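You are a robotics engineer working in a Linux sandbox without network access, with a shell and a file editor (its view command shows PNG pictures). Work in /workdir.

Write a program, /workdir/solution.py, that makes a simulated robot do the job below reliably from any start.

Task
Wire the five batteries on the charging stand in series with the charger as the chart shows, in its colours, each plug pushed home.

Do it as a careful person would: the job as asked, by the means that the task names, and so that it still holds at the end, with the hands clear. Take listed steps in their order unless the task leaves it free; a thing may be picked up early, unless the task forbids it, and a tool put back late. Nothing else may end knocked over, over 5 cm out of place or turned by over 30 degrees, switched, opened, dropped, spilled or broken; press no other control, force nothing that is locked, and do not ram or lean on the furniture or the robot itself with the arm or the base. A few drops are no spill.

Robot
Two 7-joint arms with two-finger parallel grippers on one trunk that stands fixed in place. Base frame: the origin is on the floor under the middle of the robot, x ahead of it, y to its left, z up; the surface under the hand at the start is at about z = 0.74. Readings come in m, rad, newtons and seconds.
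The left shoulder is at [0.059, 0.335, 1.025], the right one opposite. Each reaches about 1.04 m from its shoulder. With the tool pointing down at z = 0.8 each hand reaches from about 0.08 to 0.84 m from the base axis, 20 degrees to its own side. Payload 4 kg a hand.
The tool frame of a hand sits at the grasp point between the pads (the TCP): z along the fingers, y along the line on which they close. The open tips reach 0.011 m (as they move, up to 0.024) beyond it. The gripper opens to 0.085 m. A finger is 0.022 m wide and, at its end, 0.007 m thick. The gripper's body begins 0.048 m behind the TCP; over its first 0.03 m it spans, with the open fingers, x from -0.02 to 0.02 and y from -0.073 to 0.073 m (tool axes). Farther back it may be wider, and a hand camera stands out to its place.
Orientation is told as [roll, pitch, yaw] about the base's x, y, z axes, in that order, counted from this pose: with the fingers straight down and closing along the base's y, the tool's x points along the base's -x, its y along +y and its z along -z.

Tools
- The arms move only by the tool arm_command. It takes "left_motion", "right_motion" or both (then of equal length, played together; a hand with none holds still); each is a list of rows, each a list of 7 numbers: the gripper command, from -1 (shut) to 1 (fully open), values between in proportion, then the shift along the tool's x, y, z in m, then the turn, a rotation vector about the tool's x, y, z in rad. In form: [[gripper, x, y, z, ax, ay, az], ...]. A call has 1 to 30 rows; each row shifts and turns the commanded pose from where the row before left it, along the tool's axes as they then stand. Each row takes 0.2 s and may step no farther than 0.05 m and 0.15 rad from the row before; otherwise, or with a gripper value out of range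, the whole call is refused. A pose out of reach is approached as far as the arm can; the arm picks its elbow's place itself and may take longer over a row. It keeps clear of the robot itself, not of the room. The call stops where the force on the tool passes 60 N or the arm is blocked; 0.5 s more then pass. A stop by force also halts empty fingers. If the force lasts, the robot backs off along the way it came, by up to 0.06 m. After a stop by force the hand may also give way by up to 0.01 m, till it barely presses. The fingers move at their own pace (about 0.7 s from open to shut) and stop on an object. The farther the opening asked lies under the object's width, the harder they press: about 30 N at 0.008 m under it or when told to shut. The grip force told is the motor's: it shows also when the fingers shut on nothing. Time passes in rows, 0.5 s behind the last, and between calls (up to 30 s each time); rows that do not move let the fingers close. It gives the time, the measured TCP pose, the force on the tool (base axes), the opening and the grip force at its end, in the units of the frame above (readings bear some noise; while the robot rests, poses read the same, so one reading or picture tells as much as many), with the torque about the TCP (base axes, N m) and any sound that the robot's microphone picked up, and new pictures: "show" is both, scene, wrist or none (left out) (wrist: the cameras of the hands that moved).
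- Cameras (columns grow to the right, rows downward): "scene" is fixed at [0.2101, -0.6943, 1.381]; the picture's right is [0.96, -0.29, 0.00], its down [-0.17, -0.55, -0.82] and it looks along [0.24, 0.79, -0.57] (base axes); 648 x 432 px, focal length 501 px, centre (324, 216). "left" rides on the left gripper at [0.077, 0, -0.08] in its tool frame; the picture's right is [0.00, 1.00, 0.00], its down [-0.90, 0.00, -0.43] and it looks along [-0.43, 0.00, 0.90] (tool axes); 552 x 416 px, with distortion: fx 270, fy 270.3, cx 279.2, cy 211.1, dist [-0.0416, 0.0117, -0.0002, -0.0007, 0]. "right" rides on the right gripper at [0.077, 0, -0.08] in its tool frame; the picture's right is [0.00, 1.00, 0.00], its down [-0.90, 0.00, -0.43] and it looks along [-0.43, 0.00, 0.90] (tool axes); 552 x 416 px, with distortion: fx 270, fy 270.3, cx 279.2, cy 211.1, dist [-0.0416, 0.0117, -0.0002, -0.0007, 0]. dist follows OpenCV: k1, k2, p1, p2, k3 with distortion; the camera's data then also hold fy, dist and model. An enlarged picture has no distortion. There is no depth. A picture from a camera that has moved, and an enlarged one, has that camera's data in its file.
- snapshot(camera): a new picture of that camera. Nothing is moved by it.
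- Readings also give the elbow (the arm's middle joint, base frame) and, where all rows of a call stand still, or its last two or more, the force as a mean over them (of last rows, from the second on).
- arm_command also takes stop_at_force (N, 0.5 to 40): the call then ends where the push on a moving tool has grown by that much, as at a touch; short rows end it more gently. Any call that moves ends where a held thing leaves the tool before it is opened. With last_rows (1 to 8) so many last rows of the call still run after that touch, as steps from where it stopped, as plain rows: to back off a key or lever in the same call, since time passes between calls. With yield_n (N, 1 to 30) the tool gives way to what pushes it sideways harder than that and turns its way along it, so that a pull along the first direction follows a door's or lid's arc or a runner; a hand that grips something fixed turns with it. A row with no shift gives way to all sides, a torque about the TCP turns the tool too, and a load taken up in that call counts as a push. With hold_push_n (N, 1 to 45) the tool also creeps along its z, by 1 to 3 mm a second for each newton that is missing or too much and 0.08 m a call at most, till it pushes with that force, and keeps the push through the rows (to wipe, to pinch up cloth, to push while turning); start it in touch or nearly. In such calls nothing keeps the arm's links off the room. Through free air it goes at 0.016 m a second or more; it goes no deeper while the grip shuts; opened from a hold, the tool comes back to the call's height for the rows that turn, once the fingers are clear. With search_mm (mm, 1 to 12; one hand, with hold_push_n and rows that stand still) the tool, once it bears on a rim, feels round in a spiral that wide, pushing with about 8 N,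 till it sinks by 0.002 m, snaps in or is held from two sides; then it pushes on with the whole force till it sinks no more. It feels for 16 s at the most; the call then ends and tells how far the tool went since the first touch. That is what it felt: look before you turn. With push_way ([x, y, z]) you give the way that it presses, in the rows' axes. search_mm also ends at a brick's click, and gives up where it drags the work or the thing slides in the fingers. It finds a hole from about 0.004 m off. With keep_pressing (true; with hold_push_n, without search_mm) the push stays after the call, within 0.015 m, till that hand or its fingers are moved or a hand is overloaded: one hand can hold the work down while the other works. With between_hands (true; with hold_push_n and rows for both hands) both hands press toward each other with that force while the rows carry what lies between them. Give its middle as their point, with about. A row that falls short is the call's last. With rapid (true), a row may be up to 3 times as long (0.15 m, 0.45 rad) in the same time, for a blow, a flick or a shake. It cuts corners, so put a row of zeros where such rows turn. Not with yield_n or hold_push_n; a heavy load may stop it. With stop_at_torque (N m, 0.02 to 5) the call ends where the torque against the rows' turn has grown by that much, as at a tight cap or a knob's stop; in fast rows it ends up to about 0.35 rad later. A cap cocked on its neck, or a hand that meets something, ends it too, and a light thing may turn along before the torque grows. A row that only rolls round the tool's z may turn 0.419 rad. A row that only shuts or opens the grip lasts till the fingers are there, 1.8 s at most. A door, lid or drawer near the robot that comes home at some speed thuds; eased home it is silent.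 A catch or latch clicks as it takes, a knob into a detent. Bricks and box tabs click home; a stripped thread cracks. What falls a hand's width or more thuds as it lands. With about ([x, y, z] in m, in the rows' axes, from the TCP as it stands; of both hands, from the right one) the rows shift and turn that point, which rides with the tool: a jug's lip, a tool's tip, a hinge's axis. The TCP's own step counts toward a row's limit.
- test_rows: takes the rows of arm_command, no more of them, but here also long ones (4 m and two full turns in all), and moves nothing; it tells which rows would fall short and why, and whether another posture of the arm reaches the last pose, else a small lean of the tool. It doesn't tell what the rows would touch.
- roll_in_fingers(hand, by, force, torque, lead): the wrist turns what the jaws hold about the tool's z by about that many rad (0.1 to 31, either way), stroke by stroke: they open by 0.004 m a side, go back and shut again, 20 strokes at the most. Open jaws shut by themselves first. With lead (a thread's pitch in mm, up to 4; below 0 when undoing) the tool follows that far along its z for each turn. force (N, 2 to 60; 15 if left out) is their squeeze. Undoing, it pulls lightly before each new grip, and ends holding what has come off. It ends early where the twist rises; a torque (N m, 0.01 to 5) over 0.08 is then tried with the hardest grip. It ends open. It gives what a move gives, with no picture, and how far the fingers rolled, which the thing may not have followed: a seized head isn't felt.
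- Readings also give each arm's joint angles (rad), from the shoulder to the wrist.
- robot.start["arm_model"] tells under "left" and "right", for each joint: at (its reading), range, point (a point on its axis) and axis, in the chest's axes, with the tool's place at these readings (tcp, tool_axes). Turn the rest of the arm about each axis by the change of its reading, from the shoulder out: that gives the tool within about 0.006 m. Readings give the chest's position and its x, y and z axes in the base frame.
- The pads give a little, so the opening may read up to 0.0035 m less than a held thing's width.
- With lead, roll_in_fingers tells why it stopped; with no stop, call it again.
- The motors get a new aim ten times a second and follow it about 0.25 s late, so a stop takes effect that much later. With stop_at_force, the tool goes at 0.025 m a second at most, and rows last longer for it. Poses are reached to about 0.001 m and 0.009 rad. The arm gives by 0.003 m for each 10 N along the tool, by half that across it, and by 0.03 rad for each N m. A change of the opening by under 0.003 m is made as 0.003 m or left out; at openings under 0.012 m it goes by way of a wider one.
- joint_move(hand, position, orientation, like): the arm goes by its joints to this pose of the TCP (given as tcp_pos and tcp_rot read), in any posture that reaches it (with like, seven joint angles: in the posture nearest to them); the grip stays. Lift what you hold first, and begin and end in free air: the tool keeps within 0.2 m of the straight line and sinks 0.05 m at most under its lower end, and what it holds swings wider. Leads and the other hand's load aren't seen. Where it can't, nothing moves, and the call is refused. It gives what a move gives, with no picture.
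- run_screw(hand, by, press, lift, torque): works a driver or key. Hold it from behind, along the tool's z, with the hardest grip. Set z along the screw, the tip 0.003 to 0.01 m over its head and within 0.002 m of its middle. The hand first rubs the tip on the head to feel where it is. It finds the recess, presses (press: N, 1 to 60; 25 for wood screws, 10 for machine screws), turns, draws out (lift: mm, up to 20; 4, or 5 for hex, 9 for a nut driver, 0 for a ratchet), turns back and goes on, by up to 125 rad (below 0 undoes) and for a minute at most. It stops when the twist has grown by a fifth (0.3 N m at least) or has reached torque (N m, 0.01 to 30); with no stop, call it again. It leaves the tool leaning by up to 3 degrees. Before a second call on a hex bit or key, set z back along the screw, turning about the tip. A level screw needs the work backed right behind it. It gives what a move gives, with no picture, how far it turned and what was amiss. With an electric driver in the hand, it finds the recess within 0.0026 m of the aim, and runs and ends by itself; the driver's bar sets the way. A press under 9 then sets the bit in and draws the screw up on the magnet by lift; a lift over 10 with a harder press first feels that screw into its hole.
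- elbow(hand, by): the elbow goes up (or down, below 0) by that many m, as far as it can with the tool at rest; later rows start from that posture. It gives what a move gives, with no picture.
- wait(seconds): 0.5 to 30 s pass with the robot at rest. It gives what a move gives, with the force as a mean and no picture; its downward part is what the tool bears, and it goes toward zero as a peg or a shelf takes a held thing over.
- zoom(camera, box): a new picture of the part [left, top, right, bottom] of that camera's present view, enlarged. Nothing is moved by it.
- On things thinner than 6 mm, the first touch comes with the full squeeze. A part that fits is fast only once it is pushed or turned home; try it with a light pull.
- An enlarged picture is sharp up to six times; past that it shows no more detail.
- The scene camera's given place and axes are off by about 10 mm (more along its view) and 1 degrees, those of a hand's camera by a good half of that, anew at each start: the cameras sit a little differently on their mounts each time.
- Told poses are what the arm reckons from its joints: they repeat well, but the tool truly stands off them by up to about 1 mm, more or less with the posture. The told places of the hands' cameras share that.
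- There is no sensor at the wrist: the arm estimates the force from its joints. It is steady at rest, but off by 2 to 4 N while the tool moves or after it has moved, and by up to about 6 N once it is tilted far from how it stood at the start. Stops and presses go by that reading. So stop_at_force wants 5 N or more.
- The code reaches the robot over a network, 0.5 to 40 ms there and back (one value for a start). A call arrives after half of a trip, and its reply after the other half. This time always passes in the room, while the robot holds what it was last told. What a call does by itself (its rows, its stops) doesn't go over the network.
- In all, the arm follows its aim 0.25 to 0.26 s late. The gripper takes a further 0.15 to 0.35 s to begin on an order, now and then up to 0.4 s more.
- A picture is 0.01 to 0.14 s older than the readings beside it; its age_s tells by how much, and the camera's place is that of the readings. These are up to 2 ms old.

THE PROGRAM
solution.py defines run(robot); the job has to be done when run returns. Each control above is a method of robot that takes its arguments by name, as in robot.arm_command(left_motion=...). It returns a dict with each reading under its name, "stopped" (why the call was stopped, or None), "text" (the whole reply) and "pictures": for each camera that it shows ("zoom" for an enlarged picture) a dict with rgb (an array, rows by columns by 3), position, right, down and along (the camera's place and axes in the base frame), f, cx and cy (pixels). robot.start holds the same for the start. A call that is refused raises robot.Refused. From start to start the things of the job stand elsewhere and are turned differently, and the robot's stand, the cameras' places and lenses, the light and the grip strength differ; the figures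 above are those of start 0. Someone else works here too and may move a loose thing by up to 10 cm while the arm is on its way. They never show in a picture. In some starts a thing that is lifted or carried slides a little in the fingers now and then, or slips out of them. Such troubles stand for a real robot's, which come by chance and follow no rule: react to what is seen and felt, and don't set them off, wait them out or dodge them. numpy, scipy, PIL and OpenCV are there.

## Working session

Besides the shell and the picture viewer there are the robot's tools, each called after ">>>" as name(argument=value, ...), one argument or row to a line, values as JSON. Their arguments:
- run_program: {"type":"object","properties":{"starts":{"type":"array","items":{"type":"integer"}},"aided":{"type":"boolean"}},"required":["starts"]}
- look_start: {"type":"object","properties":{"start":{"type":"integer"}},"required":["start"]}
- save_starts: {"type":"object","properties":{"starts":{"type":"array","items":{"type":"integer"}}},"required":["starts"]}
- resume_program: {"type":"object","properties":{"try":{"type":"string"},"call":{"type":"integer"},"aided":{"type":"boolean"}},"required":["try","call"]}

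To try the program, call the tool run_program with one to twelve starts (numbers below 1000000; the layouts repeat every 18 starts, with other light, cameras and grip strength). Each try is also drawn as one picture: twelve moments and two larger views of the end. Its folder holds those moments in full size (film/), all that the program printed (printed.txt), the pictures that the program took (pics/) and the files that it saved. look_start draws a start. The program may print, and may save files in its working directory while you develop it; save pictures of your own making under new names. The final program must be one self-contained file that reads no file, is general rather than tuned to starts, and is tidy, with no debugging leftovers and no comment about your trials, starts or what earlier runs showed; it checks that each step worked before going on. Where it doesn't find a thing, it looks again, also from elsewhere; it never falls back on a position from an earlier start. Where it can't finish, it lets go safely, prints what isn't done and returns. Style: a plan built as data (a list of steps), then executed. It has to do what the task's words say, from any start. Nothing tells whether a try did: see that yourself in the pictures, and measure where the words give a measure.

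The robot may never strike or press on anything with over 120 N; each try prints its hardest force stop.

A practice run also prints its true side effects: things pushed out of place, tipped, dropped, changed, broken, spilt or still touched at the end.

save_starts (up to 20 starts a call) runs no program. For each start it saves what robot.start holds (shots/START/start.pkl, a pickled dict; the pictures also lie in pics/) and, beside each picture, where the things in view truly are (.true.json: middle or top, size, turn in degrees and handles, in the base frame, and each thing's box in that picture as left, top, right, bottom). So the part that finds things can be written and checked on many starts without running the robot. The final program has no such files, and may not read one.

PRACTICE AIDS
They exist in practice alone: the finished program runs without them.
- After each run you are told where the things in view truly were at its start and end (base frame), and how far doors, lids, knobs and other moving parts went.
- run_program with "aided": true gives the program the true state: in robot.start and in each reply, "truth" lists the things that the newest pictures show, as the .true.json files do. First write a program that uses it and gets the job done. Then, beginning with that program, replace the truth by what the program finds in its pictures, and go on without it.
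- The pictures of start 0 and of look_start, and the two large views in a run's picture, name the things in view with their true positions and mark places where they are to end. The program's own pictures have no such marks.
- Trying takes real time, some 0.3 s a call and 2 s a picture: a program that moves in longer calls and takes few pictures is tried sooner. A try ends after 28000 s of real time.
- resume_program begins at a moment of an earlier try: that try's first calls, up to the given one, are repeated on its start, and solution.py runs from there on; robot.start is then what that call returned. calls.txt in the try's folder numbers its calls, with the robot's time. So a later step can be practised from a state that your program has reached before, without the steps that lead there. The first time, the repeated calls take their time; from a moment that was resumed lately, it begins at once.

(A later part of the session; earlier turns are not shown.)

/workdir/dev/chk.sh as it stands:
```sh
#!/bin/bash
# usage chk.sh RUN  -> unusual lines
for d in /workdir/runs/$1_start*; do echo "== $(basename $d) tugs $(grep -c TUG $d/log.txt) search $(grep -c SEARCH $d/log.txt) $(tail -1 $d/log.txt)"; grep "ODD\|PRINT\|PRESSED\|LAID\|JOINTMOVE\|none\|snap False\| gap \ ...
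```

>>> run_program(
  starts=[30006,30024,30046,30072,30091,30112,30115,30135,30155,30175,30194,30213],
)

```text
start 30006: the program ran to its end; ended at 649 s after 420 calls; force stops 0; side effects: none; picture: runs/027_start30006/film.png
truly, at the start (base frame, m): red lead middle [0.326, 0.207, 0.743]; red plug middle [0.42, 0.239, 0.747], turned -81.0 degrees; red plug middle [0.424, 0.21, 0.747], turned -77.0 degrees; blue lead middle [0.262, 0.2, 0.745]; blue plug middle [0.344, 0.258, 0.747], turned -66.0 degrees; blue plug middle [0.362, 0.211, 0.747], turned -73.0 degrees; blue lead middle [0.392, 0.082, 0.743]; blue plug middle [0.491, 0.098, 0.747], turned -93.0 degrees; blue plug middle [0.488, 0.056, 0.747], turned -93.0 degrees; blue lead middle [0.319, -0.042, 0.743]; blue plug middle [0.408, 0.003, 0.747], turned -74.0 degrees; blue plug middle [0.419, -0.038, 0.747], turned -78.0 degrees; blue lead middle [0.318, -0.215, 0.743]; blue plug middle [0.418, -0.22, 0.747], turned -105.0 degrees; blue plug middle [0.407, -0.26, 0.747], turned -105.0 degrees; black lead middle [0.29, -0.159, 0.746]
truly, at the end (base frame, m): red lead middle [0.435, 0.279, 0.787]; red plug middle [0.53, 0.32, 0.802], turned -90.0 degrees; red plug middle [0.53, 0.234, 0.802], turned -90.0 degrees; blue lead middle [0.434, 0.17, 0.788]; blue plug middle [0.53, 0.198, 0.802], turned -89.0 degrees; blue plug middle [0.53, 0.146, 0.802], turned -90.0 degrees; blue lead middle [0.436, 0.064, 0.786]; blue plug middle [0.53, 0.11, 0.802], turned -90.0 degrees; blue plug middle [0.53, 0.022, 0.802], turned -90.0 degrees; blue lead middle [0.435, 0.016, 0.787]; blue plug middle [0.53, 0.058, 0.802], turned -90.0 degrees; blue plug middle [0.53, -0.03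, 0.802], turned -89.0 degrees; blue lead middle [0.435, -0.11, 0.787]; blue plug middle [0.53, -0.066, 0.802], turned -90.0 degrees; blue plug middle [0.53, -0.154, 0.802], turned -90.0 degrees; black lead middle [0.489, -0.156, 0.841]
All twelve plugs are home, wired as the chart shows.
real 1084

start 30024: the program ran to its end; ended at 689 s after 441 calls; force stops 0; side effects: none; picture: runs/027_start30024/film.png
truly, at the start (base frame, m): red lead middle [0.326, 0.207, 0.743]; red plug middle [0.419, 0.239, 0.747], turned -81.0 degrees; red plug middle [0.424, 0.21, 0.747], turned -77.0 degrees; blue lead middle [0.262, 0.2, 0.745]; blue plug middle [0.344, 0.258, 0.747], turned -66.0 degrees; blue plug middle [0.362, 0.211, 0.747], turned -73.0 degrees; blue lead middle [0.392, 0.082, 0.743]; blue plug middle [0.491, 0.098, 0.747], turned -93.0 degrees; blue plug middle [0.488, 0.056, 0.747], turned -93.0 degrees; blue lead middle [0.319, -0.042, 0.743]; blue plug middle [0.408, 0.003, 0.747], turned -74.0 degrees; blue plug middle [0.419, -0.038, 0.747], turned -78.0 degrees; blue lead middle [0.318, -0.215, 0.743]; blue plug middle [0.418, -0.219, 0.747], turned -105.0 degrees; blue plug middle [0.407, -0.26, 0.747], turned -105.0 degrees; black lead middle [0.29, -0.159, 0.746]
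truly, at the end (base frame, m): red lead middle [0.435, 0.278, 0.788]; red plug middle [0.53, 0.32, 0.802], turned -90.0 degrees; red plug middle [0.53, 0.234, 0.802], turned -91.0 degrees; blue lead middle [0.434, 0.17, 0.787]; blue plug middle [0.53, 0.198, 0.802], turned -90.0 degrees; blue plug middle [0.53, 0.146, 0.802], turned -90.0 degrees; blue lead middle [0.435, 0.065, 0.786]; blue plug middle [0.53, 0.11, 0.802], turned -90.0 degrees; blue plug middle [0.53, 0.022, 0.802], turned -90.0 degrees; blue lead middle [0.435, 0.015, 0.788]; blue plug middle [0.53, 0.058, 0.802], turned -90.0 degrees; blue plug middle [0.53, -0.03, 0.802], turned -90.0 degrees; blue lead middle [0.436, -0.109, 0.782]; blue plug middle [0.53, -0.066, 0.802], turned -90.0 degrees; blue plug middle [0.53, -0.154, 0.802], turned -90.0 degrees; black lead middle [0.437, -0.18, 0.793]
All twelve plugs are home, wired as the chart shows.
real 1061

start 30046: the program ran to its end; ended at 890 s after 495 calls; force stops 0; side effects: none; picture: runs/027_start30046/film.png
truly, at the start (base frame, m): red lead middle [0.292, 0.191, 0.743]; red plug middle [0.391, 0.2, 0.747], turned -97.0 degrees; red plug middle [0.386, 0.158, 0.747], turned -97.0 degrees; blue lead middle [0.377, 0.384, 0.743]; blue plug middle [0.476, 0.397, 0.747], turned -95.0 degrees; blue plug middle [0.472, 0.355, 0.747], turned -95.0 degrees; blue lead middle [0.38, 0.14, 0.744]; blue plug middle [0.464, 0.183, 0.747], turned -67.0 degrees; blue plug middle [0.48, 0.145, 0.747], turned -67.0 degrees; blue lead middle [0.386, 0.052, 0.743]; blue plug middle [0.483, 0.077, 0.747], turned -88.0 degrees; blue plug middle [0.484, 0.035, 0.747], turned -88.0 degrees; blue lead middle [0.313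, -0.211, 0.745]; blue plug middle [0.413, -0.2, 0.747], turned -95.0 degrees; blue plug middle [0.408, -0.243, 0.747], turned -97.0 degrees; black lead middle [0.37, -0.178, 0.743]
truly, at the end (base frame, m): red lead middle [0.437, 0.282, 0.782]; red plug middle [0.53, 0.32, 0.802], turned -91.0 degrees; red plug middle [0.53, 0.234, 0.802], turned -90.0 degrees; blue lead middle [0.434, 0.171, 0.787]; blue plug middle [0.53, 0.198, 0.802], turned -90.0 degrees; blue plug middle [0.53, 0.146, 0.802], turned -90.0 degrees; blue lead middle [0.437, 0.074, 0.785]; blue plug middle [0.53, 0.11, 0.802], turned -90.0 degrees; blue plug middle [0.53, 0.022, 0.802], turned -90.0 degrees; blue lead middle [0.435, 0.015, 0.788]; blue plug middle [0.53, 0.058, 0.802], turned -90.0 degrees; blue plug middle [0.53, -0.03, 0.802], turned -90.0 degrees; blue lead middle [0.435, -0.109, 0.785]; blue plug middle [0.53, -0.066, 0.802], turned -90.0 degrees; blue plug middle [0.53, -0.154, 0.802], turned -90.0 degrees; black lead middle [0.437, -0.18, 0.788]
All twelve plugs are home, wired as the chart shows.
real 1342

start 30072: the program ran to its end; ended at 710 s after 434 calls; force stops 0; side effects: none; picture: runs/027_start30072/film.png
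truly, at the start (base frame, m): red lead middle [0.377, 0.04, 0.743]; red plug middle [0.476, 0.043, 0.747], turned -100.0 degrees; red plug middle [0.469, 0.002, 0.747], turned -100.0 degrees; blue lead middle [0.372, 0.144, 0.743]; blue plug middle [0.436, 0.221, 0.747], turned -52.0 degrees; blue plug middle [0.462, 0.188, 0.747], turned -52.0 degrees; blue lead middle [0.357, -0.111, 0.743]; blue plug middle [0.441, -0.058, 0.747], turned -70.0 degrees; blue plug middle [0.456, -0.097, 0.747], turned -70.0 degrees; blue lead middle [0.333, -0.171, 0.747]; blue plug middle [0.416, -0.126, 0.748], turned 127.0 degrees; blue plug middle [0.43, -0.169, 0.747], turned 86.0 degrees; blue lead middle [0.257, -0.354, 0.743]; blue plug middle [0.354, -0.33, 0.747], turned -89.0 degrees; blue plug middle [0.355, -0.372, 0.747], turned -89.0 degrees; black lead middle [0.361, -0.235, 0.743]
truly, at the end (base frame, m): red lead middle [0.435, 0.128, 0.787]; red plug middle [0.53, 0.17, 0.802], turned -90.0 degrees; red plug middle [0.53, 0.083, 0.802], turned -89.0 degrees; blue lead middle [0.434, 0.02, 0.787]; blue plug middle [0.53, 0.048, 0.802], turned -90.0 degrees; blue plug middle [0.53, -0.004, 0.802], turned -90.0 degrees; blue lead middle [0.436, -0.085, 0.785]; blue plug middle [0.53, -0.04, 0.802], turned -90.0 degrees; blue plug middle [0.53, -0.128, 0.802], turned -90.0 degrees; blue lead middle [0.442, -0.139, 0.795]; blue plug middle [0.53, -0.092, 0.802], turned 90.0 degrees; blue plug middle [0.53, -0.18, 0.802], turned 91.0 degrees; black lead middle [0.439, -0.322, 0.788]; black plug middle [0.53, -0.39, 0.802], turned -90.0 degrees
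All twelve plugs are home, wired as the chart shows.
real 1117

start 30091: the program ran to its end; ended at 1833 s after 1083 calls; force stops 0; side effects: none; picture: runs/027_start30091/film.png
truly, at the start (base frame, m): red lead middle [0.469, 0.147, 0.743]; red plug middle [0.567, 0.161, 0.747], turned -94.0 degrees; red plug middle [0.564, 0.119, 0.747], turned -94.0 degrees; blue lead middle [0.397, 0.225, 0.743]; blue plug middle [0.495, 0.243, 0.747], turned -92.0 degrees; blue plug middle [0.494, 0.201, 0.747], turned -92.0 degrees; blue lead middle [0.471, -0.012, 0.745]; blue plug middle [0.555, 0.049, 0.747], turned -65.0 degrees; blue plug middle [0.564, 0.008, 0.747], turned -63.0 degrees; blue lead middle [0.455, -0.065, 0.745]; blue plug middle [0.552, -0.049, 0.747], turned -91.0 degrees; blue plug middle [0.553, -0.079, 0.747], turned -88.0 degrees; blue lead middle [0.458, -0.318, 0.743]; blue plug middle [0.558, -0.311, 0.747], turned -98.0 degrees; blue plug middle [0.552, -0.352, 0.747], turned -98.0 degrees; black lead middle [0.433, -0.176, 0.743]
truly, at the end (base frame, m): red lead middle [0.535, 0.229, 0.786]; red plug middle [0.63, 0.27, 0.802], turned -90.0 degrees; red plug middle [0.63, 0.184, 0.802], turned -90.0 degrees; blue lead middle [0.534, 0.121, 0.788]; blue plug middle [0.63, 0.148, 0.802], turned -90.0 degrees; blue plug middle [0.63, 0.096, 0.802], turned -90.0 degrees; blue lead middle [0.536, 0.013, 0.786]; blue plug middle [0.63, 0.06, 0.802], turned -90.0 degrees; blue lead middle [0.589, -0.048, 0.806]; blue plug middle [0.63, 0.008, 0.802], turned -90.0 degrees; black plug middle [0.63, -0.29, 0.802], turned -90.0 degrees; small plate group middle [0.54, -0.89, 0.8], turned -90.0 degrees
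The blue plug for minus of battery 3: the plug did not snap home. Looking again.
The blue plug for minus of battery 3: the hand does not get there. Looking again.
All twelve plugs are home, wired as the chart shows.
real 2316

start 30112: the program ran to its end; ended at 603 s after 391 calls; force stops 0; side effects: none; picture: runs/027_start30112/film.png
truly, at the start (base frame, m): red lead middle [0.465, 0.144, 0.743]; red plug middle [0.566, 0.141, 0.747], turned -110.0 degrees; red plug middle [0.552, 0.102, 0.747], turned -110.0 degrees; blue lead middle [0.383, 0.254, 0.743]; blue plug middle [0.473, 0.211, 0.747], turned -128.0 degrees; blue plug middle [0.448, 0.177, 0.747], turned -128.0 degrees; blue lead middle [0.453, -0.004, 0.743]; blue plug middle [0.549, 0.023, 0.747], turned -87.0 degrees; blue plug middle [0.552, -0.019, 0.747], turned -87.0 degrees; blue lead middle [0.442, -0.134, 0.743]; blue plug middle [0.533, -0.092, 0.747], turned -78.0 degrees; blue plug middle [0.542, -0.133, 0.747], turned -78.0 degrees; blue lead middle [0.451, -0.355, 0.743]; blue plug middle [0.535, -0.301, 0.747], turned -69.0 degrees; blue plug middle [0.549, -0.34, 0.747], turned -70.0 degrees; black lead middle [0.409, -0.225, 0.743]
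truly, at the end (base frame, m): blue lead middle [0.534, 0.071, 0.787]; blue plug middle [0.63, 0.098, 0.802], turned -90.0 degrees; blue plug middle [0.63, 0.046, 0.802], turned -90.0 degrees; blue lead middle [0.535, -0.035, 0.786]; blue plug middle [0.63, 0.01, 0.802], turned -90.0 degrees; blue plug middle [0.63, -0.078, 0.802], turned -90.0 degrees; blue lead middle [0.535, -0.085, 0.787]; blue plug middle [0.63, -0.042, 0.802], turned -90.0 degrees; blue plug middle [0.63, -0.13, 0.802], turned -90.0 degrees; blue lead middle [0.535, -0.209, 0.786]; blue plug middle [0.63, -0.166, 0.802], turned -90.0 degrees; blue plug middle [0.63, -0.254, 0.802], turned -90.0 degrees; black lead middle [0.537, -0.277, 0.787]; black plug middle [0.63, -0.218, 0.802], turned -90.0 degrees; black plug middle [0.63, -0.34, 0.802], turned -90.0 degrees
All twelve plugs are home, wired as the chart shows.
real 993

start 30115: the program ran to its end; ended at 724 s after 441 calls; force stops 0; side effects: none; picture: runs/027_start30115/film.png
truly, at the start (base frame, m): red lead middle [0.421, 0.141, 0.743]; red plug middle [0.516, 0.113, 0.747], turned -118.0 degrees; red plug middle [0.497, 0.076, 0.747], turned -118.0 degrees; blue lead middle [0.397, 0.264, 0.743]; blue plug middle [0.497, 0.26, 0.747], turned -104.0 degrees; blue plug middle [0.486, 0.22, 0.747], turned -104.0 degrees; blue lead middle [0.414, 0.052, 0.743]; blue plug middle [0.508, 0.019, 0.747], turned -122.0 degrees; blue plug middle [0.486, -0.017, 0.747], turned -122.0 degrees; blue lead middle [0.41, -0.072, 0.743]; blue plug middle [0.504, -0.107, 0.747], turned -123.0 degrees; blue plug middle [0.481, -0.142, 0.747], turned -123.0 degrees; blue lead middle [0.442, -0.358, 0.743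]; blue plug middle [0.515, -0.29, 0.747], turned -59.0 degrees; blue plug middle [0.536, -0.326, 0.747], turned -59.0 degrees; black lead middle [0.344, -0.216, 0.743]
truly, at the end (base frame, m): red lead middle [0.485, 0.178, 0.786]; red plug middle [0.58, 0.22, 0.802], turned -90.0 degrees; red plug middle [0.58, 0.134, 0.802], turned -90.0 degrees; blue lead middle [0.484, 0.07, 0.787]; blue plug middle [0.58, 0.098, 0.802], turned -90.0 degrees; blue plug middle [0.58, 0.046, 0.802], turned -90.0 degrees; blue lead middle [0.485, -0.036, 0.785]; blue plug middle [0.58, 0.01, 0.802], turned -90.0 degrees; blue plug middle [0.58, -0.078, 0.802], turned -90.0 degrees; blue lead middle [0.485, -0.085, 0.787]; blue plug middle [0.58, -0.042, 0.802], turned -90.0 degrees; blue plug middle [0.58, -0.13, 0.802], turned -90.0 degrees; blue lead middle [0.486, -0.211, 0.783]; blue plug middle [0.58, -0.166, 0.802], turned -90.0 degrees; blue plug middle [0.58, -0.254, 0.802], turned -90.0 degrees; black lead middle [0.5, -0.272, 0.793]
All twelve plugs are home, wired as the chart shows.
real 1123

start 30135: the program ran to its end; ended at 616 s after 388 calls; force stops 0; side effects: none; picture: runs/027_start30135/film.png
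truly, at the start (base frame, m): red lead middle [0.416, 0.242, 0.743]; red plug middle [0.515, 0.246, 0.747], turned -99.0 degrees; red plug middle [0.508, 0.205, 0.747], turned -99.0 degrees; blue lead middle [0.328, 0.262, 0.744]; blue plug middle [0.428, 0.286, 0.747], turned -86.0 degrees; blue plug middle [0.423, 0.247, 0.747], turned -85.0 degrees; blue lead middle [0.408, 0.057, 0.743]; blue plug middle [0.501, 0.091, 0.747], turned -82.0 degrees; blue plug middle [0.507, 0.05, 0.747], turned -82.0 degrees; blue lead middle [0.433, -0.03, 0.743]; blue plug middle [0.531, -0.009, 0.747], turned -90.0 degrees; blue plug middle [0.531, -0.051, 0.747], turned -90.0 degrees; blue lead middle [0.417, -0.234, 0.743]; blue plug middle [0.504, -0.184, 0.747], turned -73.0 degrees; blue plug middle [0.516, -0.225, 0.747], turned -73.0 degrees; black lead middle [0.356, -0.118, 0.743]
truly, at the end (base frame, m): red lead middle [0.485, 0.278, 0.786]; red plug middle [0.58, 0.32, 0.802], turned -90.0 degrees; red plug middle [0.58, 0.234, 0.802], turned -90.0 degrees; blue lead middle [0.484, 0.17, 0.788]; blue plug middle [0.58, 0.198, 0.802], turned -90.0 degrees; blue plug middle [0.58, 0.146, 0.802], turned -90.0 degrees; blue lead middle [0.486, 0.064, 0.785]; blue plug middle [0.58, 0.11, 0.802], turned -90.0 degrees; blue plug middle [0.58, 0.022, 0.802], turned -90.0 degrees; blue lead middle [0.485, 0.015, 0.787]; blue plug middle [0.58, 0.058, 0.802], turned -90.0 degrees; blue plug middle [0.58, -0.03, 0.802], turned -90.0 degrees; blue lead middle [0.485, -0.109, 0.786]; blue plug middle [0.58, -0.066, 0.802], turned -90.0 degrees; blue plug middle [0.58, -0.154, 0.802], turned -90.0 degrees; black lead middle [0.487, -0.178, 0.787]
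All twelve plugs are home, wired as the chart shows.
real 1036

start 30155: the program ran to its end; ended at 676 s after 418 calls; force stops 0; side effects: none; picture: runs/027_start30155/film.png
truly, at the start (base frame, m): red lead middle [0.467, -0.011, 0.743]; red plug middle [0.55, 0.044, 0.747], turned -69.0 degrees; red plug middle [0.566, 0.005, 0.747], turned -69.0 degrees; blue lead middle [0.402, 0.113, 0.743]; blue plug middle [0.498, 0.141, 0.747], turned -86.0 degrees; blue plug middle [0.501, 0.1, 0.747], turned -86.0 degrees; blue lead middle [0.475, -0.076, 0.743]; blue plug middle [0.569, -0.043, 0.747], turned -83.0 degrees; blue plug middle [0.574, -0.085, 0.747], turned -83.0 degrees; blue lead middle [0.467, -0.147, 0.743]; blue plug middle [0.567, -0.152, 0.747], turned -105.0 degrees; blue plug middle [0.556, -0.192, 0.747], turned -105.0 degrees; blue lead middle [0.47, -0.477, 0.743]; blue plug middle [0.543, -0.409, 0.747], turned -60.0 degrees; blue plug middle [0.564, -0.446, 0.747], turned -60.0 degrees; black lead middle [0.442, -0.252, 0.743]
truly, at the end (base frame, m): red lead middle [0.535, 0.128, 0.787]; red plug middle [0.63, 0.17, 0.802], turned -90.0 degrees; red plug middle [0.63, 0.084, 0.802], turned -90.0 degrees; blue lead middle [0.534, 0.02, 0.787]; blue plug middle [0.63, 0.047, 0.802], turned -89.0 degrees; blue plug middle [0.63, -0.004, 0.802], turned -90.0 degrees; blue lead middle [0.535, -0.085, 0.786]; blue plug middle [0.63, -0.04, 0.802], turned -90.0 degrees; blue plug middle [0.63, -0.128, 0.802], turned -90.0 degrees; blue lead middle [0.535, -0.135, 0.788]; blue plug middle [0.63, -0.092, 0.802], turned -90.0 degrees; blue plug middle [0.63, -0.18, 0.802], turned -90.0 degrees; blue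 lead middle [0.535, -0.26, 0.785]; blue plug middle [0.63, -0.216, 0.802], turned -90.0 degrees; blue plug middle [0.63, -0.304, 0.802], turned -90.0 degrees; black lead middle [0.537, -0.328, 0.786]
All twelve plugs are home, wired as the chart shows.
real 1096

start 30175: the program ran to its end; ended at 649 s after 413 calls; force stops 0; side effects: none; picture: runs/027_start30175/film.png
truly, at the start (base frame, m): red lead middle [0.375, 0.183, 0.743]; red plug middle [0.474, 0.193, 0.747], turned -96.0 degrees; red plug middle [0.47, 0.151, 0.747], turned -96.0 degrees; blue lead middle [0.374, 0.317, 0.743]; blue plug middle [0.473, 0.326, 0.747], turned -97.0 degrees; blue plug middle [0.468, 0.284, 0.747], turned -97.0 degrees; blue lead middle [0.336, 0.077, 0.743]; blue plug middle [0.436, 0.073, 0.747], turned -105.0 degrees; blue plug middle [0.425, 0.032, 0.747], turned -105.0 degrees; blue lead middle [0.312, -0.064, 0.743]; blue plug middle [0.403, -0.024, 0.747], turned -79.0 degrees; blue plug middle [0.411, -0.065, 0.747], turned -79.0 degrees; blue lead middle [0.303, -0.289, 0.743]; blue plug middle [0.402, -0.281, 0.747], turned -98.0 degrees; blue plug middle [0.397, -0.323, 0.747], turned -98.0 degrees; black lead middle [0.347, -0.212, 0.743]
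truly, at the end (base frame, m): red lead middle [0.435, 0.228, 0.787]; red plug middle [0.53, 0.27, 0.802], turned -90.0 degrees; red plug middle [0.53, 0.184, 0.802], turned -90.0 degrees; blue lead middle [0.434, 0.12, 0.788]; blue plug middle [0.53, 0.148, 0.802], turned -90.0 degrees; blue plug middle [0.53, 0.096, 0.802], turned -90.0 degrees; blue lead middle [0.435, 0.014, 0.786]; blue plug middle [0.53, 0.06, 0.802], turned -90.0 degrees; blue plug middle [0.53, -0.028, 0.802], turned -90.0 degrees; blue lead middle [0.435, -0.034, 0.788]; blue plug middle [0.53, 0.008, 0.802], turned -90.0 degrees; blue plug middle [0.53, -0.08, 0.802], turned -90.0 degrees; blue lead middle [0.435, -0.159, 0.786]; blue plug middle [0.53, -0.116, 0.802], turned -90.0 degrees; blue plug middle [0.53, -0.204, 0.802], turned -90.0 degrees; black lead middle [0.437, -0.227, 0.787]
The left arm cannot be unwound from here.
The left arm cannot be unwound from here.
All twelve plugs are home, wired as the chart shows.
real 1033

start 30194: the program ran to its end; ended at 597 s after 389 calls; force stops 0; side effects: none; picture: runs/027_start30194/film.png
truly, at the start (base frame, m): red lead middle [0.503, 0.197, 0.743]; red plug middle [0.602, 0.197, 0.747], turned -102.0 degrees; red plug middle [0.593, 0.156, 0.747], turned -102.0 degrees; blue lead middle [0.537, 0.345, 0.743]; blue plug middle [0.636, 0.33, 0.747], turned -111.0 degrees; blue plug middle [0.621, 0.291, 0.747], turned -111.0 degrees; blue lead middle [0.527, 0.094, 0.743]; blue plug middle [0.619, 0.054, 0.747], turned -126.0 degrees; blue plug middle [0.594, 0.02, 0.747], turned -126.0 degrees; blue lead middle [0.517, -0.127, 0.743]; blue plug middle [0.602, -0.073, 0.747], turned -70.0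 degrees; blue plug middle [0.616, -0.113, 0.747], turned -70.0 degrees; blue lead middle [0.54, -0.369, 0.743]; blue plug middle [0.635, -0.335, 0.747], turned -83.0 degrees; blue plug middle [0.64, -0.377, 0.747], turned -83.0 degrees; black lead middle [0.538, -0.187, 0.743]
truly, at the end (base frame, m): red lead middle [0.585, 0.228, 0.787]; red plug middle [0.68, 0.184, 0.802], turned -90.0 degrees; blue lead middle [0.584, 0.12, 0.787]; blue plug middle [0.68, 0.148, 0.802], turned -90.0 degrees; blue plug middle [0.68, 0.096, 0.802], turned -90.0 degrees; blue lead middle [0.585, 0.015, 0.786]; blue plug middle [0.68, 0.06, 0.802], turned -90.0 degrees; blue plug middle [0.68, -0.028, 0.802], turned -90.0 degrees; blue lead middle [0.585, -0.035, 0.788]; blue plug middle [0.68, 0.008, 0.802], turned -90.0 degrees; blue plug middle [0.68, -0.08, 0.802], turned -90.0 degrees; blue lead middle [0.585, -0.159, 0.786]; blue plug middle [0.68, -0.116, 0.802], turned -90.0 degrees; blue plug middle [0.68, -0.204, 0.802], turned -90.0 degrees; black lead middle [0.587, -0.228, 0.787]; black plug middle [0.68, -0.168, 0.802], turned -90.0 degrees
All twelve plugs are home, wired as the chart shows.
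real 981

start 30213: the program ran to its end; ended at 674 s after 422 calls; force stops 0; side effects: none; picture: runs/027_start30213/film.png
truly, at the start (base frame, m): red lead middle [0.301, 0.12, 0.743]; red plug middle [0.391, 0.162, 0.747], turned -77.0 degrees; red plug middle [0.401, 0.121, 0.747], turned -77.0 degrees; blue lead middle [0.327, 0.315, 0.743]; blue plug middle [0.427, 0.308, 0.747], turned -106.0 degrees; blue plug middle [0.415, 0.268, 0.747], turned -106.0 degrees; blue lead middle [0.312, -0.003, 0.743]; blue plug middle [0.401, 0.042, 0.747], turned -75.0 degrees; blue plug middle [0.411, 0.001, 0.747], turned -75.0 degrees; blue lead middle [0.385, -0.076, 0.743]; blue plug middle [0.485, -0.074, 0.747], turned -101.0 degrees; blue plug middle [0.477, -0.116, 0.747], turned -101.0 degrees; blue lead middle [0.342, -0.283, 0.743]; blue plug middle [0.441, -0.27, 0.747], turned -95.0 degrees; blue plug middle [0.437, -0.311, 0.747], turned -95.0 degrees; black lead middle [0.334, -0.173, 0.743]
truly, at the end (base frame, m): red lead middle [0.435, 0.228, 0.787]; red plug middle [0.53, 0.27, 0.802], turned -90.0 degrees; red plug middle [0.53, 0.184, 0.802], turned -90.0 degrees; blue lead middle [0.434, 0.121, 0.787]; blue plug middle [0.53, 0.148, 0.802], turned -90.0 degrees; blue plug middle [0.53, 0.096, 0.802], turned -90.0 degrees; blue lead middle [0.435, 0.015, 0.785]; blue plug middle [0.53, 0.06, 0.802], turned -90.0 degrees; blue plug middle [0.53, -0.028, 0.802], turned -90.0 degrees; blue lead middle [0.435, -0.035, 0.787]; blue plug middle [0.53, 0.008, 0.802], turned -90.0 degrees; blue plug middle [0.53, -0.08, 0.802], turned -90.0 degrees; blue lead middle [0.435, -0.16, 0.786]; blue plug middle [0.53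, -0.116, 0.802], turned -90.0 degrees; blue plug middle [0.53, -0.204, 0.802], turned -90.0 degrees; black lead middle [0.437, -0.227, 0.788]
All twelve plugs are home, wired as the chart shows.
real 1086
```

```bash
cd /workdir; bash dev/chk.sh 027 170; cat dev/o21.py
```

```text
== 027_start30006 tugs 0 search 2 [ 649s c420 v117] real 1084
[ 605s c382 v103] gap 9 black 0.7
[ 607s c385 v105] gap 9 black 0.6
[ 627s c401 v105] PRESSED 9 2
== 027_start30024 tugs 1 search 1 [ 688s c441 v124] real 1061
[ 257s c153 v37]   ODD r err [1.7 1.5 2.2] F [-1.4  1.6 -3.3] op 0.0851 gf 0.0   [-1.105, 0.452, -0.949, 1.419, 0.367, 1.457, 2.11]
[ 445s c254 v56] LAID
[ 485s c272 v60] LAID
== 027_start30046 tugs 7 search 0 [ 890s c495 v140] real 1342
[ 430s c222 v53] CHOICE none
== 027_start30072 tugs 3 search 2 [ 710s c434 v122] real 1117
[   2s c2 v0] JOINTMOVE right [1.81, -0.593, 1.777, 1.475, 0.579, 1.539, 1.927]
== 027_start30091 tugs 9 search 2 [1833s c1083 v330] real 2316
[ 368s c190 v43] LAID
[ 368s c190 v43] PRINT The blue plug for minus of battery 3: the plug did not snap home. Looking again.
[ 398s c205 v47]   ODD r err [ 0.5 -0.6 15.1] F [ 0.3 -0.8  1.5] op 0.0133 gf 34.0 stopped in row 3 (right hand): the force on the tool changed by as muc  [-0.255, 1.227,
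[ 407s c208 v47] LAID
[ 480s c240 v54] LAID
[ 511s c255 v58]   ODD r err [ 2.7  0.7 15.8] F [ 1.3 -1.7  0.5] op 0.0136 gf 33.7 stopped in row 3 (right hand): the force on the tool changed by as muc  [-0.25, 1.234, 
[ 520s c258 v58] LAID
[ 552s c273 v62]   ODD r err [ 2.3 -0.5 15.6] F [ 0.  -0.1  2.2] op 0.0136 gf 33.5 stopped in row 3 (right hand): the force on the tool changed by as muc  [-0.25, 1.223, 
[ 561s c276 v62] LAID
[ 590s c291 v66]   ODD r err [ 1.5  0.6 17. ] F [ 0.5 -0.2  4.4] op 0.0136 gf 33.9 stopped in row 3 (right hand): the force on the tool changed by as muc  [-0.239, 1.229,
[ 599s c294 v66] LAID
[ 628s c309 v70]   ODD r err [ 2.5  0.3 15.7] F [-0.3 -2.2  3.5] op 0.0136 gf 34.1 stopped in row 3 (right hand): the force on the tool changed by as muc  [-0.243, 1.215,
[ 637s c312 v70] LAID
[ 667s c327 v74]   ODD r err [ 0.4  0.1 17.6] F [-0.5  1.2 -0.2] op 0.0136 gf 33.3 stopped in row 2 (right hand): the force on the tool changed by as muc  [-0.236, 1.216,
[ 676s c330 v74] LAID
[ 704s c345 v78]   ODD r err [ 2.   0.3 15.6] F [0.  0.  0.2] op 0.0136 gf 33.6 stopped in row 3 (right hand): the force on the tool changed by as muc  [-0.239, 1.206, -0
[ 713s c348 v78] LAID
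[ 743s c363 v82]   ODD r err [ 2.2  0.5 16.3] F [ 0.  -2.3  2.4] op 0.0136 gf 33.8 stopped in row 3 (right hand): the force on the tool changed by as muc  [-0.234, 1.208,
[ 752s c366 v82] LAID
[ 784s c381 v86]   ODD r err [ 1.1  0.1 16.5] F [ 1.5 -2.1 -0.1] op 0.0133 gf 33.7 stopped in row 3 (right hand): the force on the tool changed by as muc  [-0.19, 1.208, 
[ 793s c384 v86] LAID
[ 797s c385 v86]   ODD r err [2.9 0.4 0.9] F [1.5 0.  0.6] op 0.0851 gf 0.1   [-1.11, 0.466, -0.976, 1.417, 0.393, 1.464, 2.086]
[ 871s c429 v94]   ODD l err [-2.7  0.5 -2.4] F [ 1.2 -0.8  0.9] op 0.0851 gf 0.1   [-0.949, 0.361, -0.628, 1.45, 0.206, 1.395, 2.253]
[ 953s c480 v105] CHOICE none
[ 972s c493 v111] CHOICE none
[ 994s c500 v114] CHOICE none
[1015s c513 v120] CHOICE none
[1036s c520 v123] CHOICE none
[1056s c533 v129] CHOICE none
[1362s c734 v199]   ODD r err [ 67.  -85.9  66.8] F [ 8.9 -6.1 -1. ] op 0.014 gf 33.9 stopped in row 10 (right hand): the arm was blocked; the commanded pos  [0.134, 0.91
[1365s c735 v199]   ODD r err [-4.6  2.3  0.6] F [ 2.5 -1.2 -0.3] op 0.014 gf 34.1   [-0.265, 0.92, -0.518, 1.541, 0.136, 0.981, 2.086]
[1374s c738 v199] LAID
[1400s c752 v203]   ODD r err [ -15.  -114.4   25.2] F [ 6.4 -8.  -2.2] op 0.0136 gf 33.6 stopped in row 12 (right hand): the arm was blocked; the commanded pos  [0.291, 
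[1401s c753 v203]   ODD r err [ 81.3 -45.5  78.6] F [ 2.4  1.3 -0.6] op 0.0136 gf 33.8 stopped in row 7 (right hand): the arm was blocked; the commanded pose heard: pop [
[1416s c758 v203] LAID
[1416s c758 v203] PRINT The blue plug for minus of battery 3: the hand does not get there. Looking again.
[1421s c761 v205] gap 11 black 2.6
[1423s c764 v207] gap 11 black 2.2
[1441s c777 v207] PRESSED 11 2
[1455s c792 v217] gap 9 black None
[1458s c795 v219] gap 9 black None
[1567s c905 v255] inserted snap False
[1574s c908 v257] gap 5 blue 4.8
[1576s c911 v259] gap 5 blue 4.7
[1593s c923 v259] PRESSED 5 2
[1633s c941 v266]   ODD r err [25.2 60.3  1.1] F [ 2.6  3.4 -1.8] op 0.0032 gf 34.0 stopped in row 26 (right hand): the force on the tool changed by as mu  [0.007, 0.641,
[1653s c951 v269] CHOICE none
[1692s c970 v275]   ODD r err [65.4 66.   0.1] F [ 4.4  2.2 -1.3] op 0.0028 gf 33.9 stopped in row 12 (right hand): the force on the tool changed by as mu  [-0.084, 0.719
== 027_start30112 tugs 1 search 0 [ 603s c391 v116] real 993
== 027_start30115 tugs 4 search 0 [ 724s c441 v125] real 1123
== 027_start30135 tugs 1 search 0 [ 616s c388 v116] real 1036
== 027_start30155 tugs 2 search 2 [ 676s c418 v121] real 1096
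== 027_start30175 tugs 1 search 0 [ 649s c413 v116] real 1033
[ 331s c201 v45]   ODD l err [ 2.  -1.1  2.5] F [-0.4 -1.2 -0.4] op 0.0851 gf 0.1   [-0.646, 0.312, -0.199, 1.436, 0.061, 1.398, 2.389]
[ 524s c312 v64] JOINTMOVE left [0.321, 0.557, 1.4, 1.484, 2.59, -1.552, -0.138]
[ 524s c312 v64] PRINT The left arm cannot be unwound from here.
[ 530s c315 v64] JOINTMOVE left [0.319, 0.567, 1.405, 1.48, 2.583, -1.56, -0.138]
[ 530s c315 v64] PRINT The left arm cannot be unwound from here.
[ 534s c319 v65] JOINTMOVE left [0.316, 0.567, 1.408, 1.482, 2.578, -1.56, -0.134]
== 027_start30194 tugs 1 search 1 [ 597s c389 v116] real 981
== 027_start30213 tugs 3 search 0 [ 674s c422 v122] real 1086
import sys,glob,cv2,numpy as np
ims=[]
for run in sys.argv[1:]:
    fs=sorted(glob.glob(f'/workdir/runs/{run}/pics/*.png'),key=lambda f:int(f.split('/')[-1].split('_')[0]))
    fs=[f for f in fs if 'zoom' not in f][-24:]
    for f in (fs[2],fs[10],fs[15],fs[21]):
        im=cv2.imread(f)[130:,60:500]; im=cv2.resize(im,(340,221),interpolation=cv2.INTER_AREA); cv2.putText(im,run[9:],(4,14),0,.5,(0,255,255),1); ims.append(im)
M=np.vstack([np.hstack(ims[i:i+4]) for i in range(0,len(ims),4)]); cv2.imwrite('/workdir/pics/m.png',M)
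```

```bash
cd /workdir && grep -v "  mv \| gap .* 0.0$\|again" runs/027_start30091/log.txt | sed -n 1,48p | cut -c1-230
```

```text
[  33s c26 v12] stand [ 0.6404 -0.01    0.8019] -0.0066
[  53s c39 v18] scene0 14.8s red(0.578,0.159,0.746 y-4 p0 s0.89)-red(0.575,0.117,0.746 y-4 p0 s0.86) m88 | blu(0.505,0.200,0.746 y-2 p0 s0.91)-blu(0.506,0.242,0.746 y-2 p0 s0.91) m43 | blu(0.563,-0.080,0.746 y1 p0 s0.86)-blu(0.562
[  53s c39 v18] plan [('blue', (4, 6), 0.02), ('blue', (5, 7), -0.06), ('blue', (2, 3), 0.23), ('blue', (8, 10), -0.32), ('black', (9, 11), -0.15), ('red', (0, 1), 0.15)]
[  72s c45 v21] scene1 6.8s red(0.576,0.117,0.747 y-4 p0 s0.92)-red(0.579,0.159,0.746 y-3 p0 s0.92) m108 | blu(0.564,-0.080,0.747 y0 p0 s0.91)-blu(0.563,-0.050,0.747 y-1 p0 s0.90) m59 | blu(0.506,0.200,0.746 y-1 p0 s0.91)-blu(0.50
[  72s c45 v21] MOVE 1.8s blu(0.575,0.011,0.747 y25 p0 s0.90) -> 6 left cov None tilt 0.30 back 0.017 w 0.024 sh 0.0000 rev 0 dir 1 cost 0.01 
[ 104s c62 v22] inserted snap True
[ 110s c68 v25] scene2 6.1s red(0.576,0.117,0.747 y-3 p0 s0.92)-red(0.579,0.159,0.747 y-3 p0 s0.92) m108 | @6-blu(0.576,0.077,0.747 y43 p0 s0.88) m57 | blu(0.564,-0.080,0.748 y1 p0 s0.92)-blu(0.566,-0.050,0.748 y-6 p0 s0.78) m63 |
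[ 110s c68 v25] MOVE 0.4s blu(0.576,0.077,0.747 y43 p0 s0.88) -> 4 left cov None tilt 0.30 back 0.017 w 0.024 sh 0.0000 rev 0 dir 1 cost -0.02 
[ 138s c83 v26] inserted snap True
[ 144s c89 v29] scene3 8.8s red(0.577,0.117,0.747 y-3 p0 s0.91)-red(0.580,0.159,0.746 y-4 p0 s0.91) m55 | blu(0.560,-0.082,0.748 y-27 p0 s0.90)-blu(0.573,-0.046,0.748 y-34 p0 s0.85) m33 | blu(0.508,0.242,0.746 y0 p0 s0.89)-blu(0.5
[ 144s c89 v29] TUG 2.0s blu(0.573,-0.046,0.748 y-34 p0 s0.85) -> 5 left cov 0.015 pinch [0.4681 0.0179 0.7651] pull [-0.1201 -0.0497  0.    ] yaw -0.37 cost 1.37
[ 182s c103 v32] scene4 5.7s red(0.580,0.159,0.747 y-4 p0 s0.91)-red(0.576,0.117,0.747 y-4 p0 s0.90) m106 | blu(0.506,0.200,0.747 y-1 p0 s0.90)-blu(0.508,0.242,0.746 y-2 p0 s0.90) m59 | blu(0.568,-0.313,0.748 y-9 p0 s0.86)-blu(0.5
[ 182s c103 v32] TUG 3.2s blu(0.469,-0.050,0.748 y-10 p0 s0.84) -> 5 left cov None pinch [ 0.3304 -0.0254  0.7651] pull [ 0.0283 -0.0283  0.    ] yaw -0.10 cost 3.27
[ 215s c117 v35] scene5 6.4s red(0.580,0.159,0.747 y-3 p0 s0.92)-red(0.576,0.117,0.747 y-3 p0 s0.90) m50 | blu(0.506,0.200,0.746 y-1 p0 s0.89)-blu(0.508,0.242,0.746 y-1 p0 s0.89) m59 | blu(0.491,-0.066,0.748 y14 p0 s0.87)-blu(0.49
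[ 215s c117 v35] MOVE 3.5s blu(0.491,-0.066,0.748 y14 p0 s0.87) -> 7 left cov None tilt 0.20 back 0.021 w 0.021 sh -0.0015 rev 0 dir 1 cost 3.26 
[ 250s c135 v36] inserted snap True
[ 256s c141 v39] scene6 7.2s red(0.580,0.160,0.747 y-3 p0 s0.91)-red(0.577,0.118,0.747 y-3 p0 s0.90) m53 | @7-blu(0.603,0.011,0.747 y32 p0 s0.83) m58 | blu(0.506,0.200,0.747 y-1 p0 s0.88)-blu(0.508,0.242,0.746 y-2 p0 s0.88) m59 | 
[ 256s c141 v39] TUG 1.8s blu(0.603,0.011,0.747 y32 p0 s0.83) -> 5 left cov 0.03 pinch [ 0.5264 -0.0406  0.7651] pull [-0.0651 -0.1571  0.    ] yaw 0.66 cost 3.42
[ 295s c156 v42] scene7 7.5s red(0.580,0.159,0.747 y-3 p0 s0.92)-red(0.577,0.118,0.747 y-3 p0 s0.91) m50 | @7-blu(0.454,-0.128,0.749 y109 p-3 s0.92) m57 | blu(0.507,0.242,0.747 y0 p0 s0.91)-blu(0.506,0.200,0.747 y-1 p0 s0.89) m59 
[ 295s c156 v42] MOVE 0.3s blu(0.454,-0.128,0.749 y109 p-3 s0.92) -> 5 right cov None tilt 0.24 back 0.017 w 0.021 sh -0.0015 rev 0 dir 1 cost 0.06 
[ 338s c169 v43] SEARCH time: 338.2 / left_tcp_pos: [0.4407, 0.5388, 1.0599] / left_tcp_rot: [0.0, 0.005, 1.197] / left_ft_force: [0.2, 1.0, 1.6] / left_mean force: [0.15, 0.93, 1.43] / left_wrist_torque: [-0.15, 0.12, 0.04] / lef
[ 368s c190 v43] LAID
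[ 374s c196 v46] scene8 6.8s red(0.574,0.117,0.746 y-3 p0 s0.84)-red(0.577,0.159,0.746 y-3 p0 s0.82) m105 | @7-blu(0.517,-0.229,0.749 y-41 p-1 s0.73) m53 | blu(0.565,-0.313,0.749 y-9 p0 s0.82)-blu(0.558,-0.354,0.750 y-11 p-3 s0.79
[ 374s c196 v46] MOVE 1.5s blu(0.517,-0.229,0.749 y-41 p-1 s0.73) -> 5 right cov None tilt -0.35 back -0.004 w 0.024 sh 0.0000 rev 0 dir 0 cost 3.70 
[ 398s c205 v47]   ODD r err [ 0.5 -0.6 15.1] F [ 0.3 -0.8  1.5] op 0.0133 gf 34.0 stopped in row 3 (right hand): the force on the tool changed by as muc  [-0.255, 1.227, -1.038, 1.182, 0.815, 1.484, 2.435]
[ 407s c208 v47] LAID
[ 412s c214 v50] scene9 8.4s red(0.574,0.117,0.746 y-4 p0 s0.83)-red(0.576,0.158,0.746 y-3 p0 s0.79) m105 | @7-blu(0.536,-0.226,0.749 y-37 p0 s0.72) m54 | blu(0.564,-0.312,0.750 y-8 p0 s0.81)-blu(0.558,-0.354,0.750 y-11 p-2 s0.78)
[ 412s c214 v50] TUG 1.2s blu(0.536,-0.226,0.749 y-37 p0 s0.72) -> 5 right cov None pinch [ 0.5052 -0.2033  0.7979] pull [-0.   -0.04  0.  ] yaw 1.06 cost 1.61
[ 445s c228 v53] scene10 6.5s red(0.574,0.117,0.746 y-3 p0 s0.85)-red(0.577,0.158,0.746 y-3 p0 s0.83) m105 | @7-blu(0.527,-0.233,0.749 y-42 p0 s0.73) m55 | blu(0.565,-0.313,0.749 y-9 p0 s0.84)-blu(0.559,-0.354,0.750 y-10 p0 s0.78)
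[ 445s c228 v53] MOVE 1.4s blu(0.527,-0.233,0.749 y-42 p0 s0.73) -> 5 right cov None tilt -0.35 back 0.006 w 0.021 sh -0.0015 rev 0 dir 0 cost 3.52 
[ 480s c240 v54] LAID
[ 485s c246 v57] scene11 8.0s red(0.574,0.117,0.746 y-4 p0 s0.86)-red(0.576,0.158,0.746 y-3 p0 s0.83) m105 | @7-blu(0.520,-0.230,0.749 y-40 p0 s0.73) m55 | blu(0.565,-0.312,0.750 y-7 p1 s0.83)-blu(0.559,-0.355,0.749 y-11 p-2 s0.78
[ 485s c246 v57] MOVE 1.9s blu(0.520,-0.230,0.749 y-40 p0 s0.73) -> 5 right cov None tilt -0.35 back -0.004 w 0.024 sh 0.0000 rev 0 dir 0 cost 3.76 
[ 511s c255 v58]   ODD r err [ 2.7  0.7 15.8] F [ 1.3 -1.7  0.5] op 0.0136 gf 33.7 stopped in row 3 (right hand): the force on the tool changed by as muc  [-0.25, 1.234, -1.037, 1.157, 0.808, 1.494, 2.449]
[ 520s c258 v58] LAID
[ 525s c264 v61] scene12 9.7s red(0.574,0.117,0.746 y-4 p0 s0.85)-red(0.576,0.158,0.746 y-3 p0 s0.82) m105 | @7-blu(0.537,-0.230,0.748 y-42 p0 s0.70) m55 | blu(0.565,-0.313,0.749 y-8 p0 s0.84)-blu(0.559,-0.355,0.749 y-9 p0 s0.78) 
[ 525s c264 v61] MOVE 1.6s blu(0.537,-0.230,0.748 y-42 p0 s0.70) -> 5 right cov None tilt -0.35 back -0.004 w 0.024 sh 0.0000 rev 0 dir 0 cost 3.69 
[ 552s c273 v62]   ODD r err [ 2.3 -0.5 15.6] F [ 0.  -0.1  2.2] op 0.0136 gf 33.5 stopped in row 3 (right hand): the force on the tool changed by as muc  [-0.25, 1.223, -1.018, 1.162, 0.791, 1.482, 2.459]
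[ 561s c276 v62] LAID
[ 566s c282 v65] scene13 5.7s red(0.574,0.116,0.746 y-4 p0 s0.83)-red(0.577,0.158,0.746 y-3 p0 s0.80) m105 | @7-blu(0.532,-0.228,0.748 y-43 p0 s0.70) m55 | blu(0.565,-0.312,0.750 y-8 p1 s0.84)-blu(0.558,-0.354,0.750 y-10 p-2 s0.78
[ 566s c282 v65] MOVE 1.4s blu(0.532,-0.228,0.748 y-43 p0 s0.70) -> 5 right cov None tilt -0.35 back -0.004 w 0.024 sh 0.0000 rev 0 dir 0 cost 3.71 
[ 590s c291 v66]   ODD r err [ 1.5  0.6 17. ] F [ 0.5 -0.2  4.4] op 0.0136 gf 33.9 stopped in row 3 (right hand): the force on the tool changed by as muc  [-0.239, 1.229, -1.012, 1.141, 0.78, 1.503, 2.468]
[ 599s c294 v66] LAID
[ 605s c300 v69] scene14 6.4s red(0.574,0.117,0.746 y-4 p0 s0.84)-red(0.577,0.159,0.746 y-3 p0 s0.81) m104 | @7-blu(0.538,-0.231,0.748 y-40 p0 s0.71) m55 | blu(0.565,-0.312,0.749 y-8 p0 s0.84)-blu(0.558,-0.354,0.750 y-10 p-2 s0.78
[ 605s c300 v69] MOVE 1.1s blu(0.538,-0.231,0.748 y-40 p0 s0.71) -> 5 right cov None tilt -0.35 back -0.004 w 0.024 sh 0.0000 rev 0 dir 0 cost 3.72 
[ 628s c309 v70]   ODD r err [ 2.5  0.3 15.7] F [-0.3 -2.2  3.5] op 0.0136 gf 34.1 stopped in row 3 (right hand): the force on the tool changed by as muc  [-0.243, 1.215, -0.997, 1.164, 0.775, 1.471, 2.466]
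[ 637s c312 v70] LAID
[ 643s c318 v73] scene15 6.6s red(0.574,0.117,0.746 y-4 p0 s0.85)-red(0.576,0.158,0.746 y-4 p0 s0.82) m104 | @7-blu(0.537,-0.230,0.749 y-42 p0 s0.69) m55 | blu(0.565,-0.312,0.749 y-8 p0 s0.83)-blu(0.558,-0.354,0.750 y-11 p-2 s0.77
```

View /workdir/runs/027_start30091/film.png

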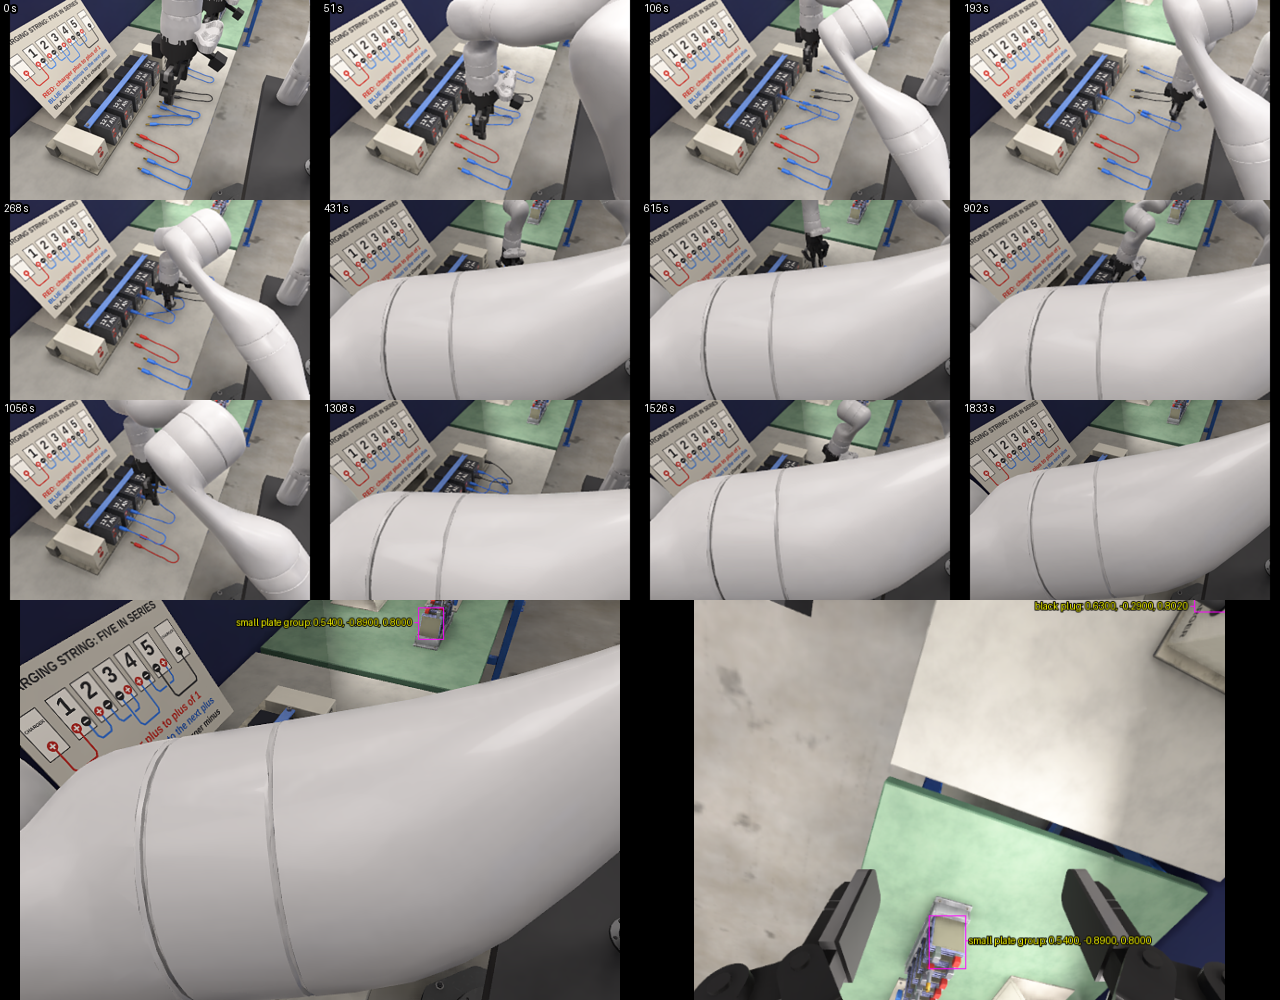

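```bash
cd /workdir && cat dev/o27.py; sed -n '/c156 v42/,/c190 v43/p' runs/027_start30091/log.txt | grep "mv\|again" | cut -c1-150; python3 dev/o27.py 027_start30091:19,27,33,37,40,42,44,55,200
```

```text
exec(open('/workdir/dev/off.py').read())
ims=[]
for a in sys.argv[1:]:
    run,ns=a.split(':'); L,stand,ex=load(run)
    for n in map(int,ns.split(',')):
        im=View(*L[n]['args']).rgb.copy()
        im=cv2.resize(im,(452,340),interpolation=cv2.INTER_AREA); cv2.putText(im,run[9:]+' '+str(n),(5,20),0,.6,(255,255,0),2); ims.append(im)
grid(ims,3)
[ 312s c159 v43] again [-3.2  2.7  0. ] -0.01 0.79
[ 317s c162 v43]   mv r err [-0.3 -0.3  0.4] F [ 1.4 -0.8  0.9] op 0.014 gf 33.6   
[ 333s c168 v43]   mv r err [-9.6  1.1 -0.9] F [-1.   0.6 -2.3] op 0.014 gf 33.7 stopped in row 7 (right hand): the force on the tool changed by as mu
[ 338s c169 v43]   mv r err [0. 0. 0.] F [-1.2 -0.1 -2.4] op 0.014 gf 34.0 stopped in row 3 (right hand): it sank and bears again, or is held fro  
[ 339s c170 v43]   mv r err [-3.9  0.8  0.5] F [-6.  -0.4  1.7] op 0.014 gf 33.6   
[ 340s c171 v43]   mv r err [-7.6  1.7 -0.8] F [-10.9   0.3   3.8] op 0.014 gf 33.4   
[ 340s c172 v43]   mv r err [-10.6   2.2  -2.6] F [-16.3   0.3   0.1] op 0.014 gf 33.4   
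[ 341s c173 v43]   mv r err [-12.4   2.8  -3.6] F [-20.2  -2.8   0.6] op 0.014 gf 33.7   
[ 342s c174 v43]   mv r err [-13.5   4.9  -4.2] F [-19.9  -0.6  -0.6] op 0.014 gf 33.7   
[ 343s c175 v43]   mv r err [-14.3   5.4  -4. ] F [-20.8   0.9  -0.6] op 0.014 gf 33.6   
[ 344s c176 v43]   mv r err [-14.3   5.9  -4. ] F [-21.    0.6   0.6] op 0.014 gf 33.9   
[ 344s c177 v43]   mv r err [-14.4   6.6  -4.2] F [-22.    3.   -1.4] op 0.014 gf 33.4   
[ 345s c178 v43]   mv r err [-14.4   5.9  -4. ] F [-22.7   1.9  -0.6] op 0.014 gf 33.7   
[ 346s c179 v43]   mv r err [-14.1   5.6  -4.6] F [-20.4   0.8  -1.9] op 0.014 gf 34.0   
[ 346s c180 v43]   mv r err [-15.3   6.   -4. ] F [-22.8   0.2  -0.4] op 0.014 gf 33.5   
[ 347s c181 v43]   mv r err [-15.    6.9  -4.3] F [-22.6   3.1  -1.6] op 0.014 gf 33.8   
[ 348s c182 v43]   mv r err [-14.8   6.1  -3.8] F [-20.7   1.7  -0.3] op 0.014 gf 33.8   
[ 349s c183 v43]   mv r err [-14.7   6.2  -3.7] F [-22.1   1.9  -0.7] op 0.014 gf 33.6   
[ 350s c184 v43]   mv r err [-0.5 -0.1  0. ] F [ 0.1  4.1 -1.4] op 0.014 gf 33.7   
```

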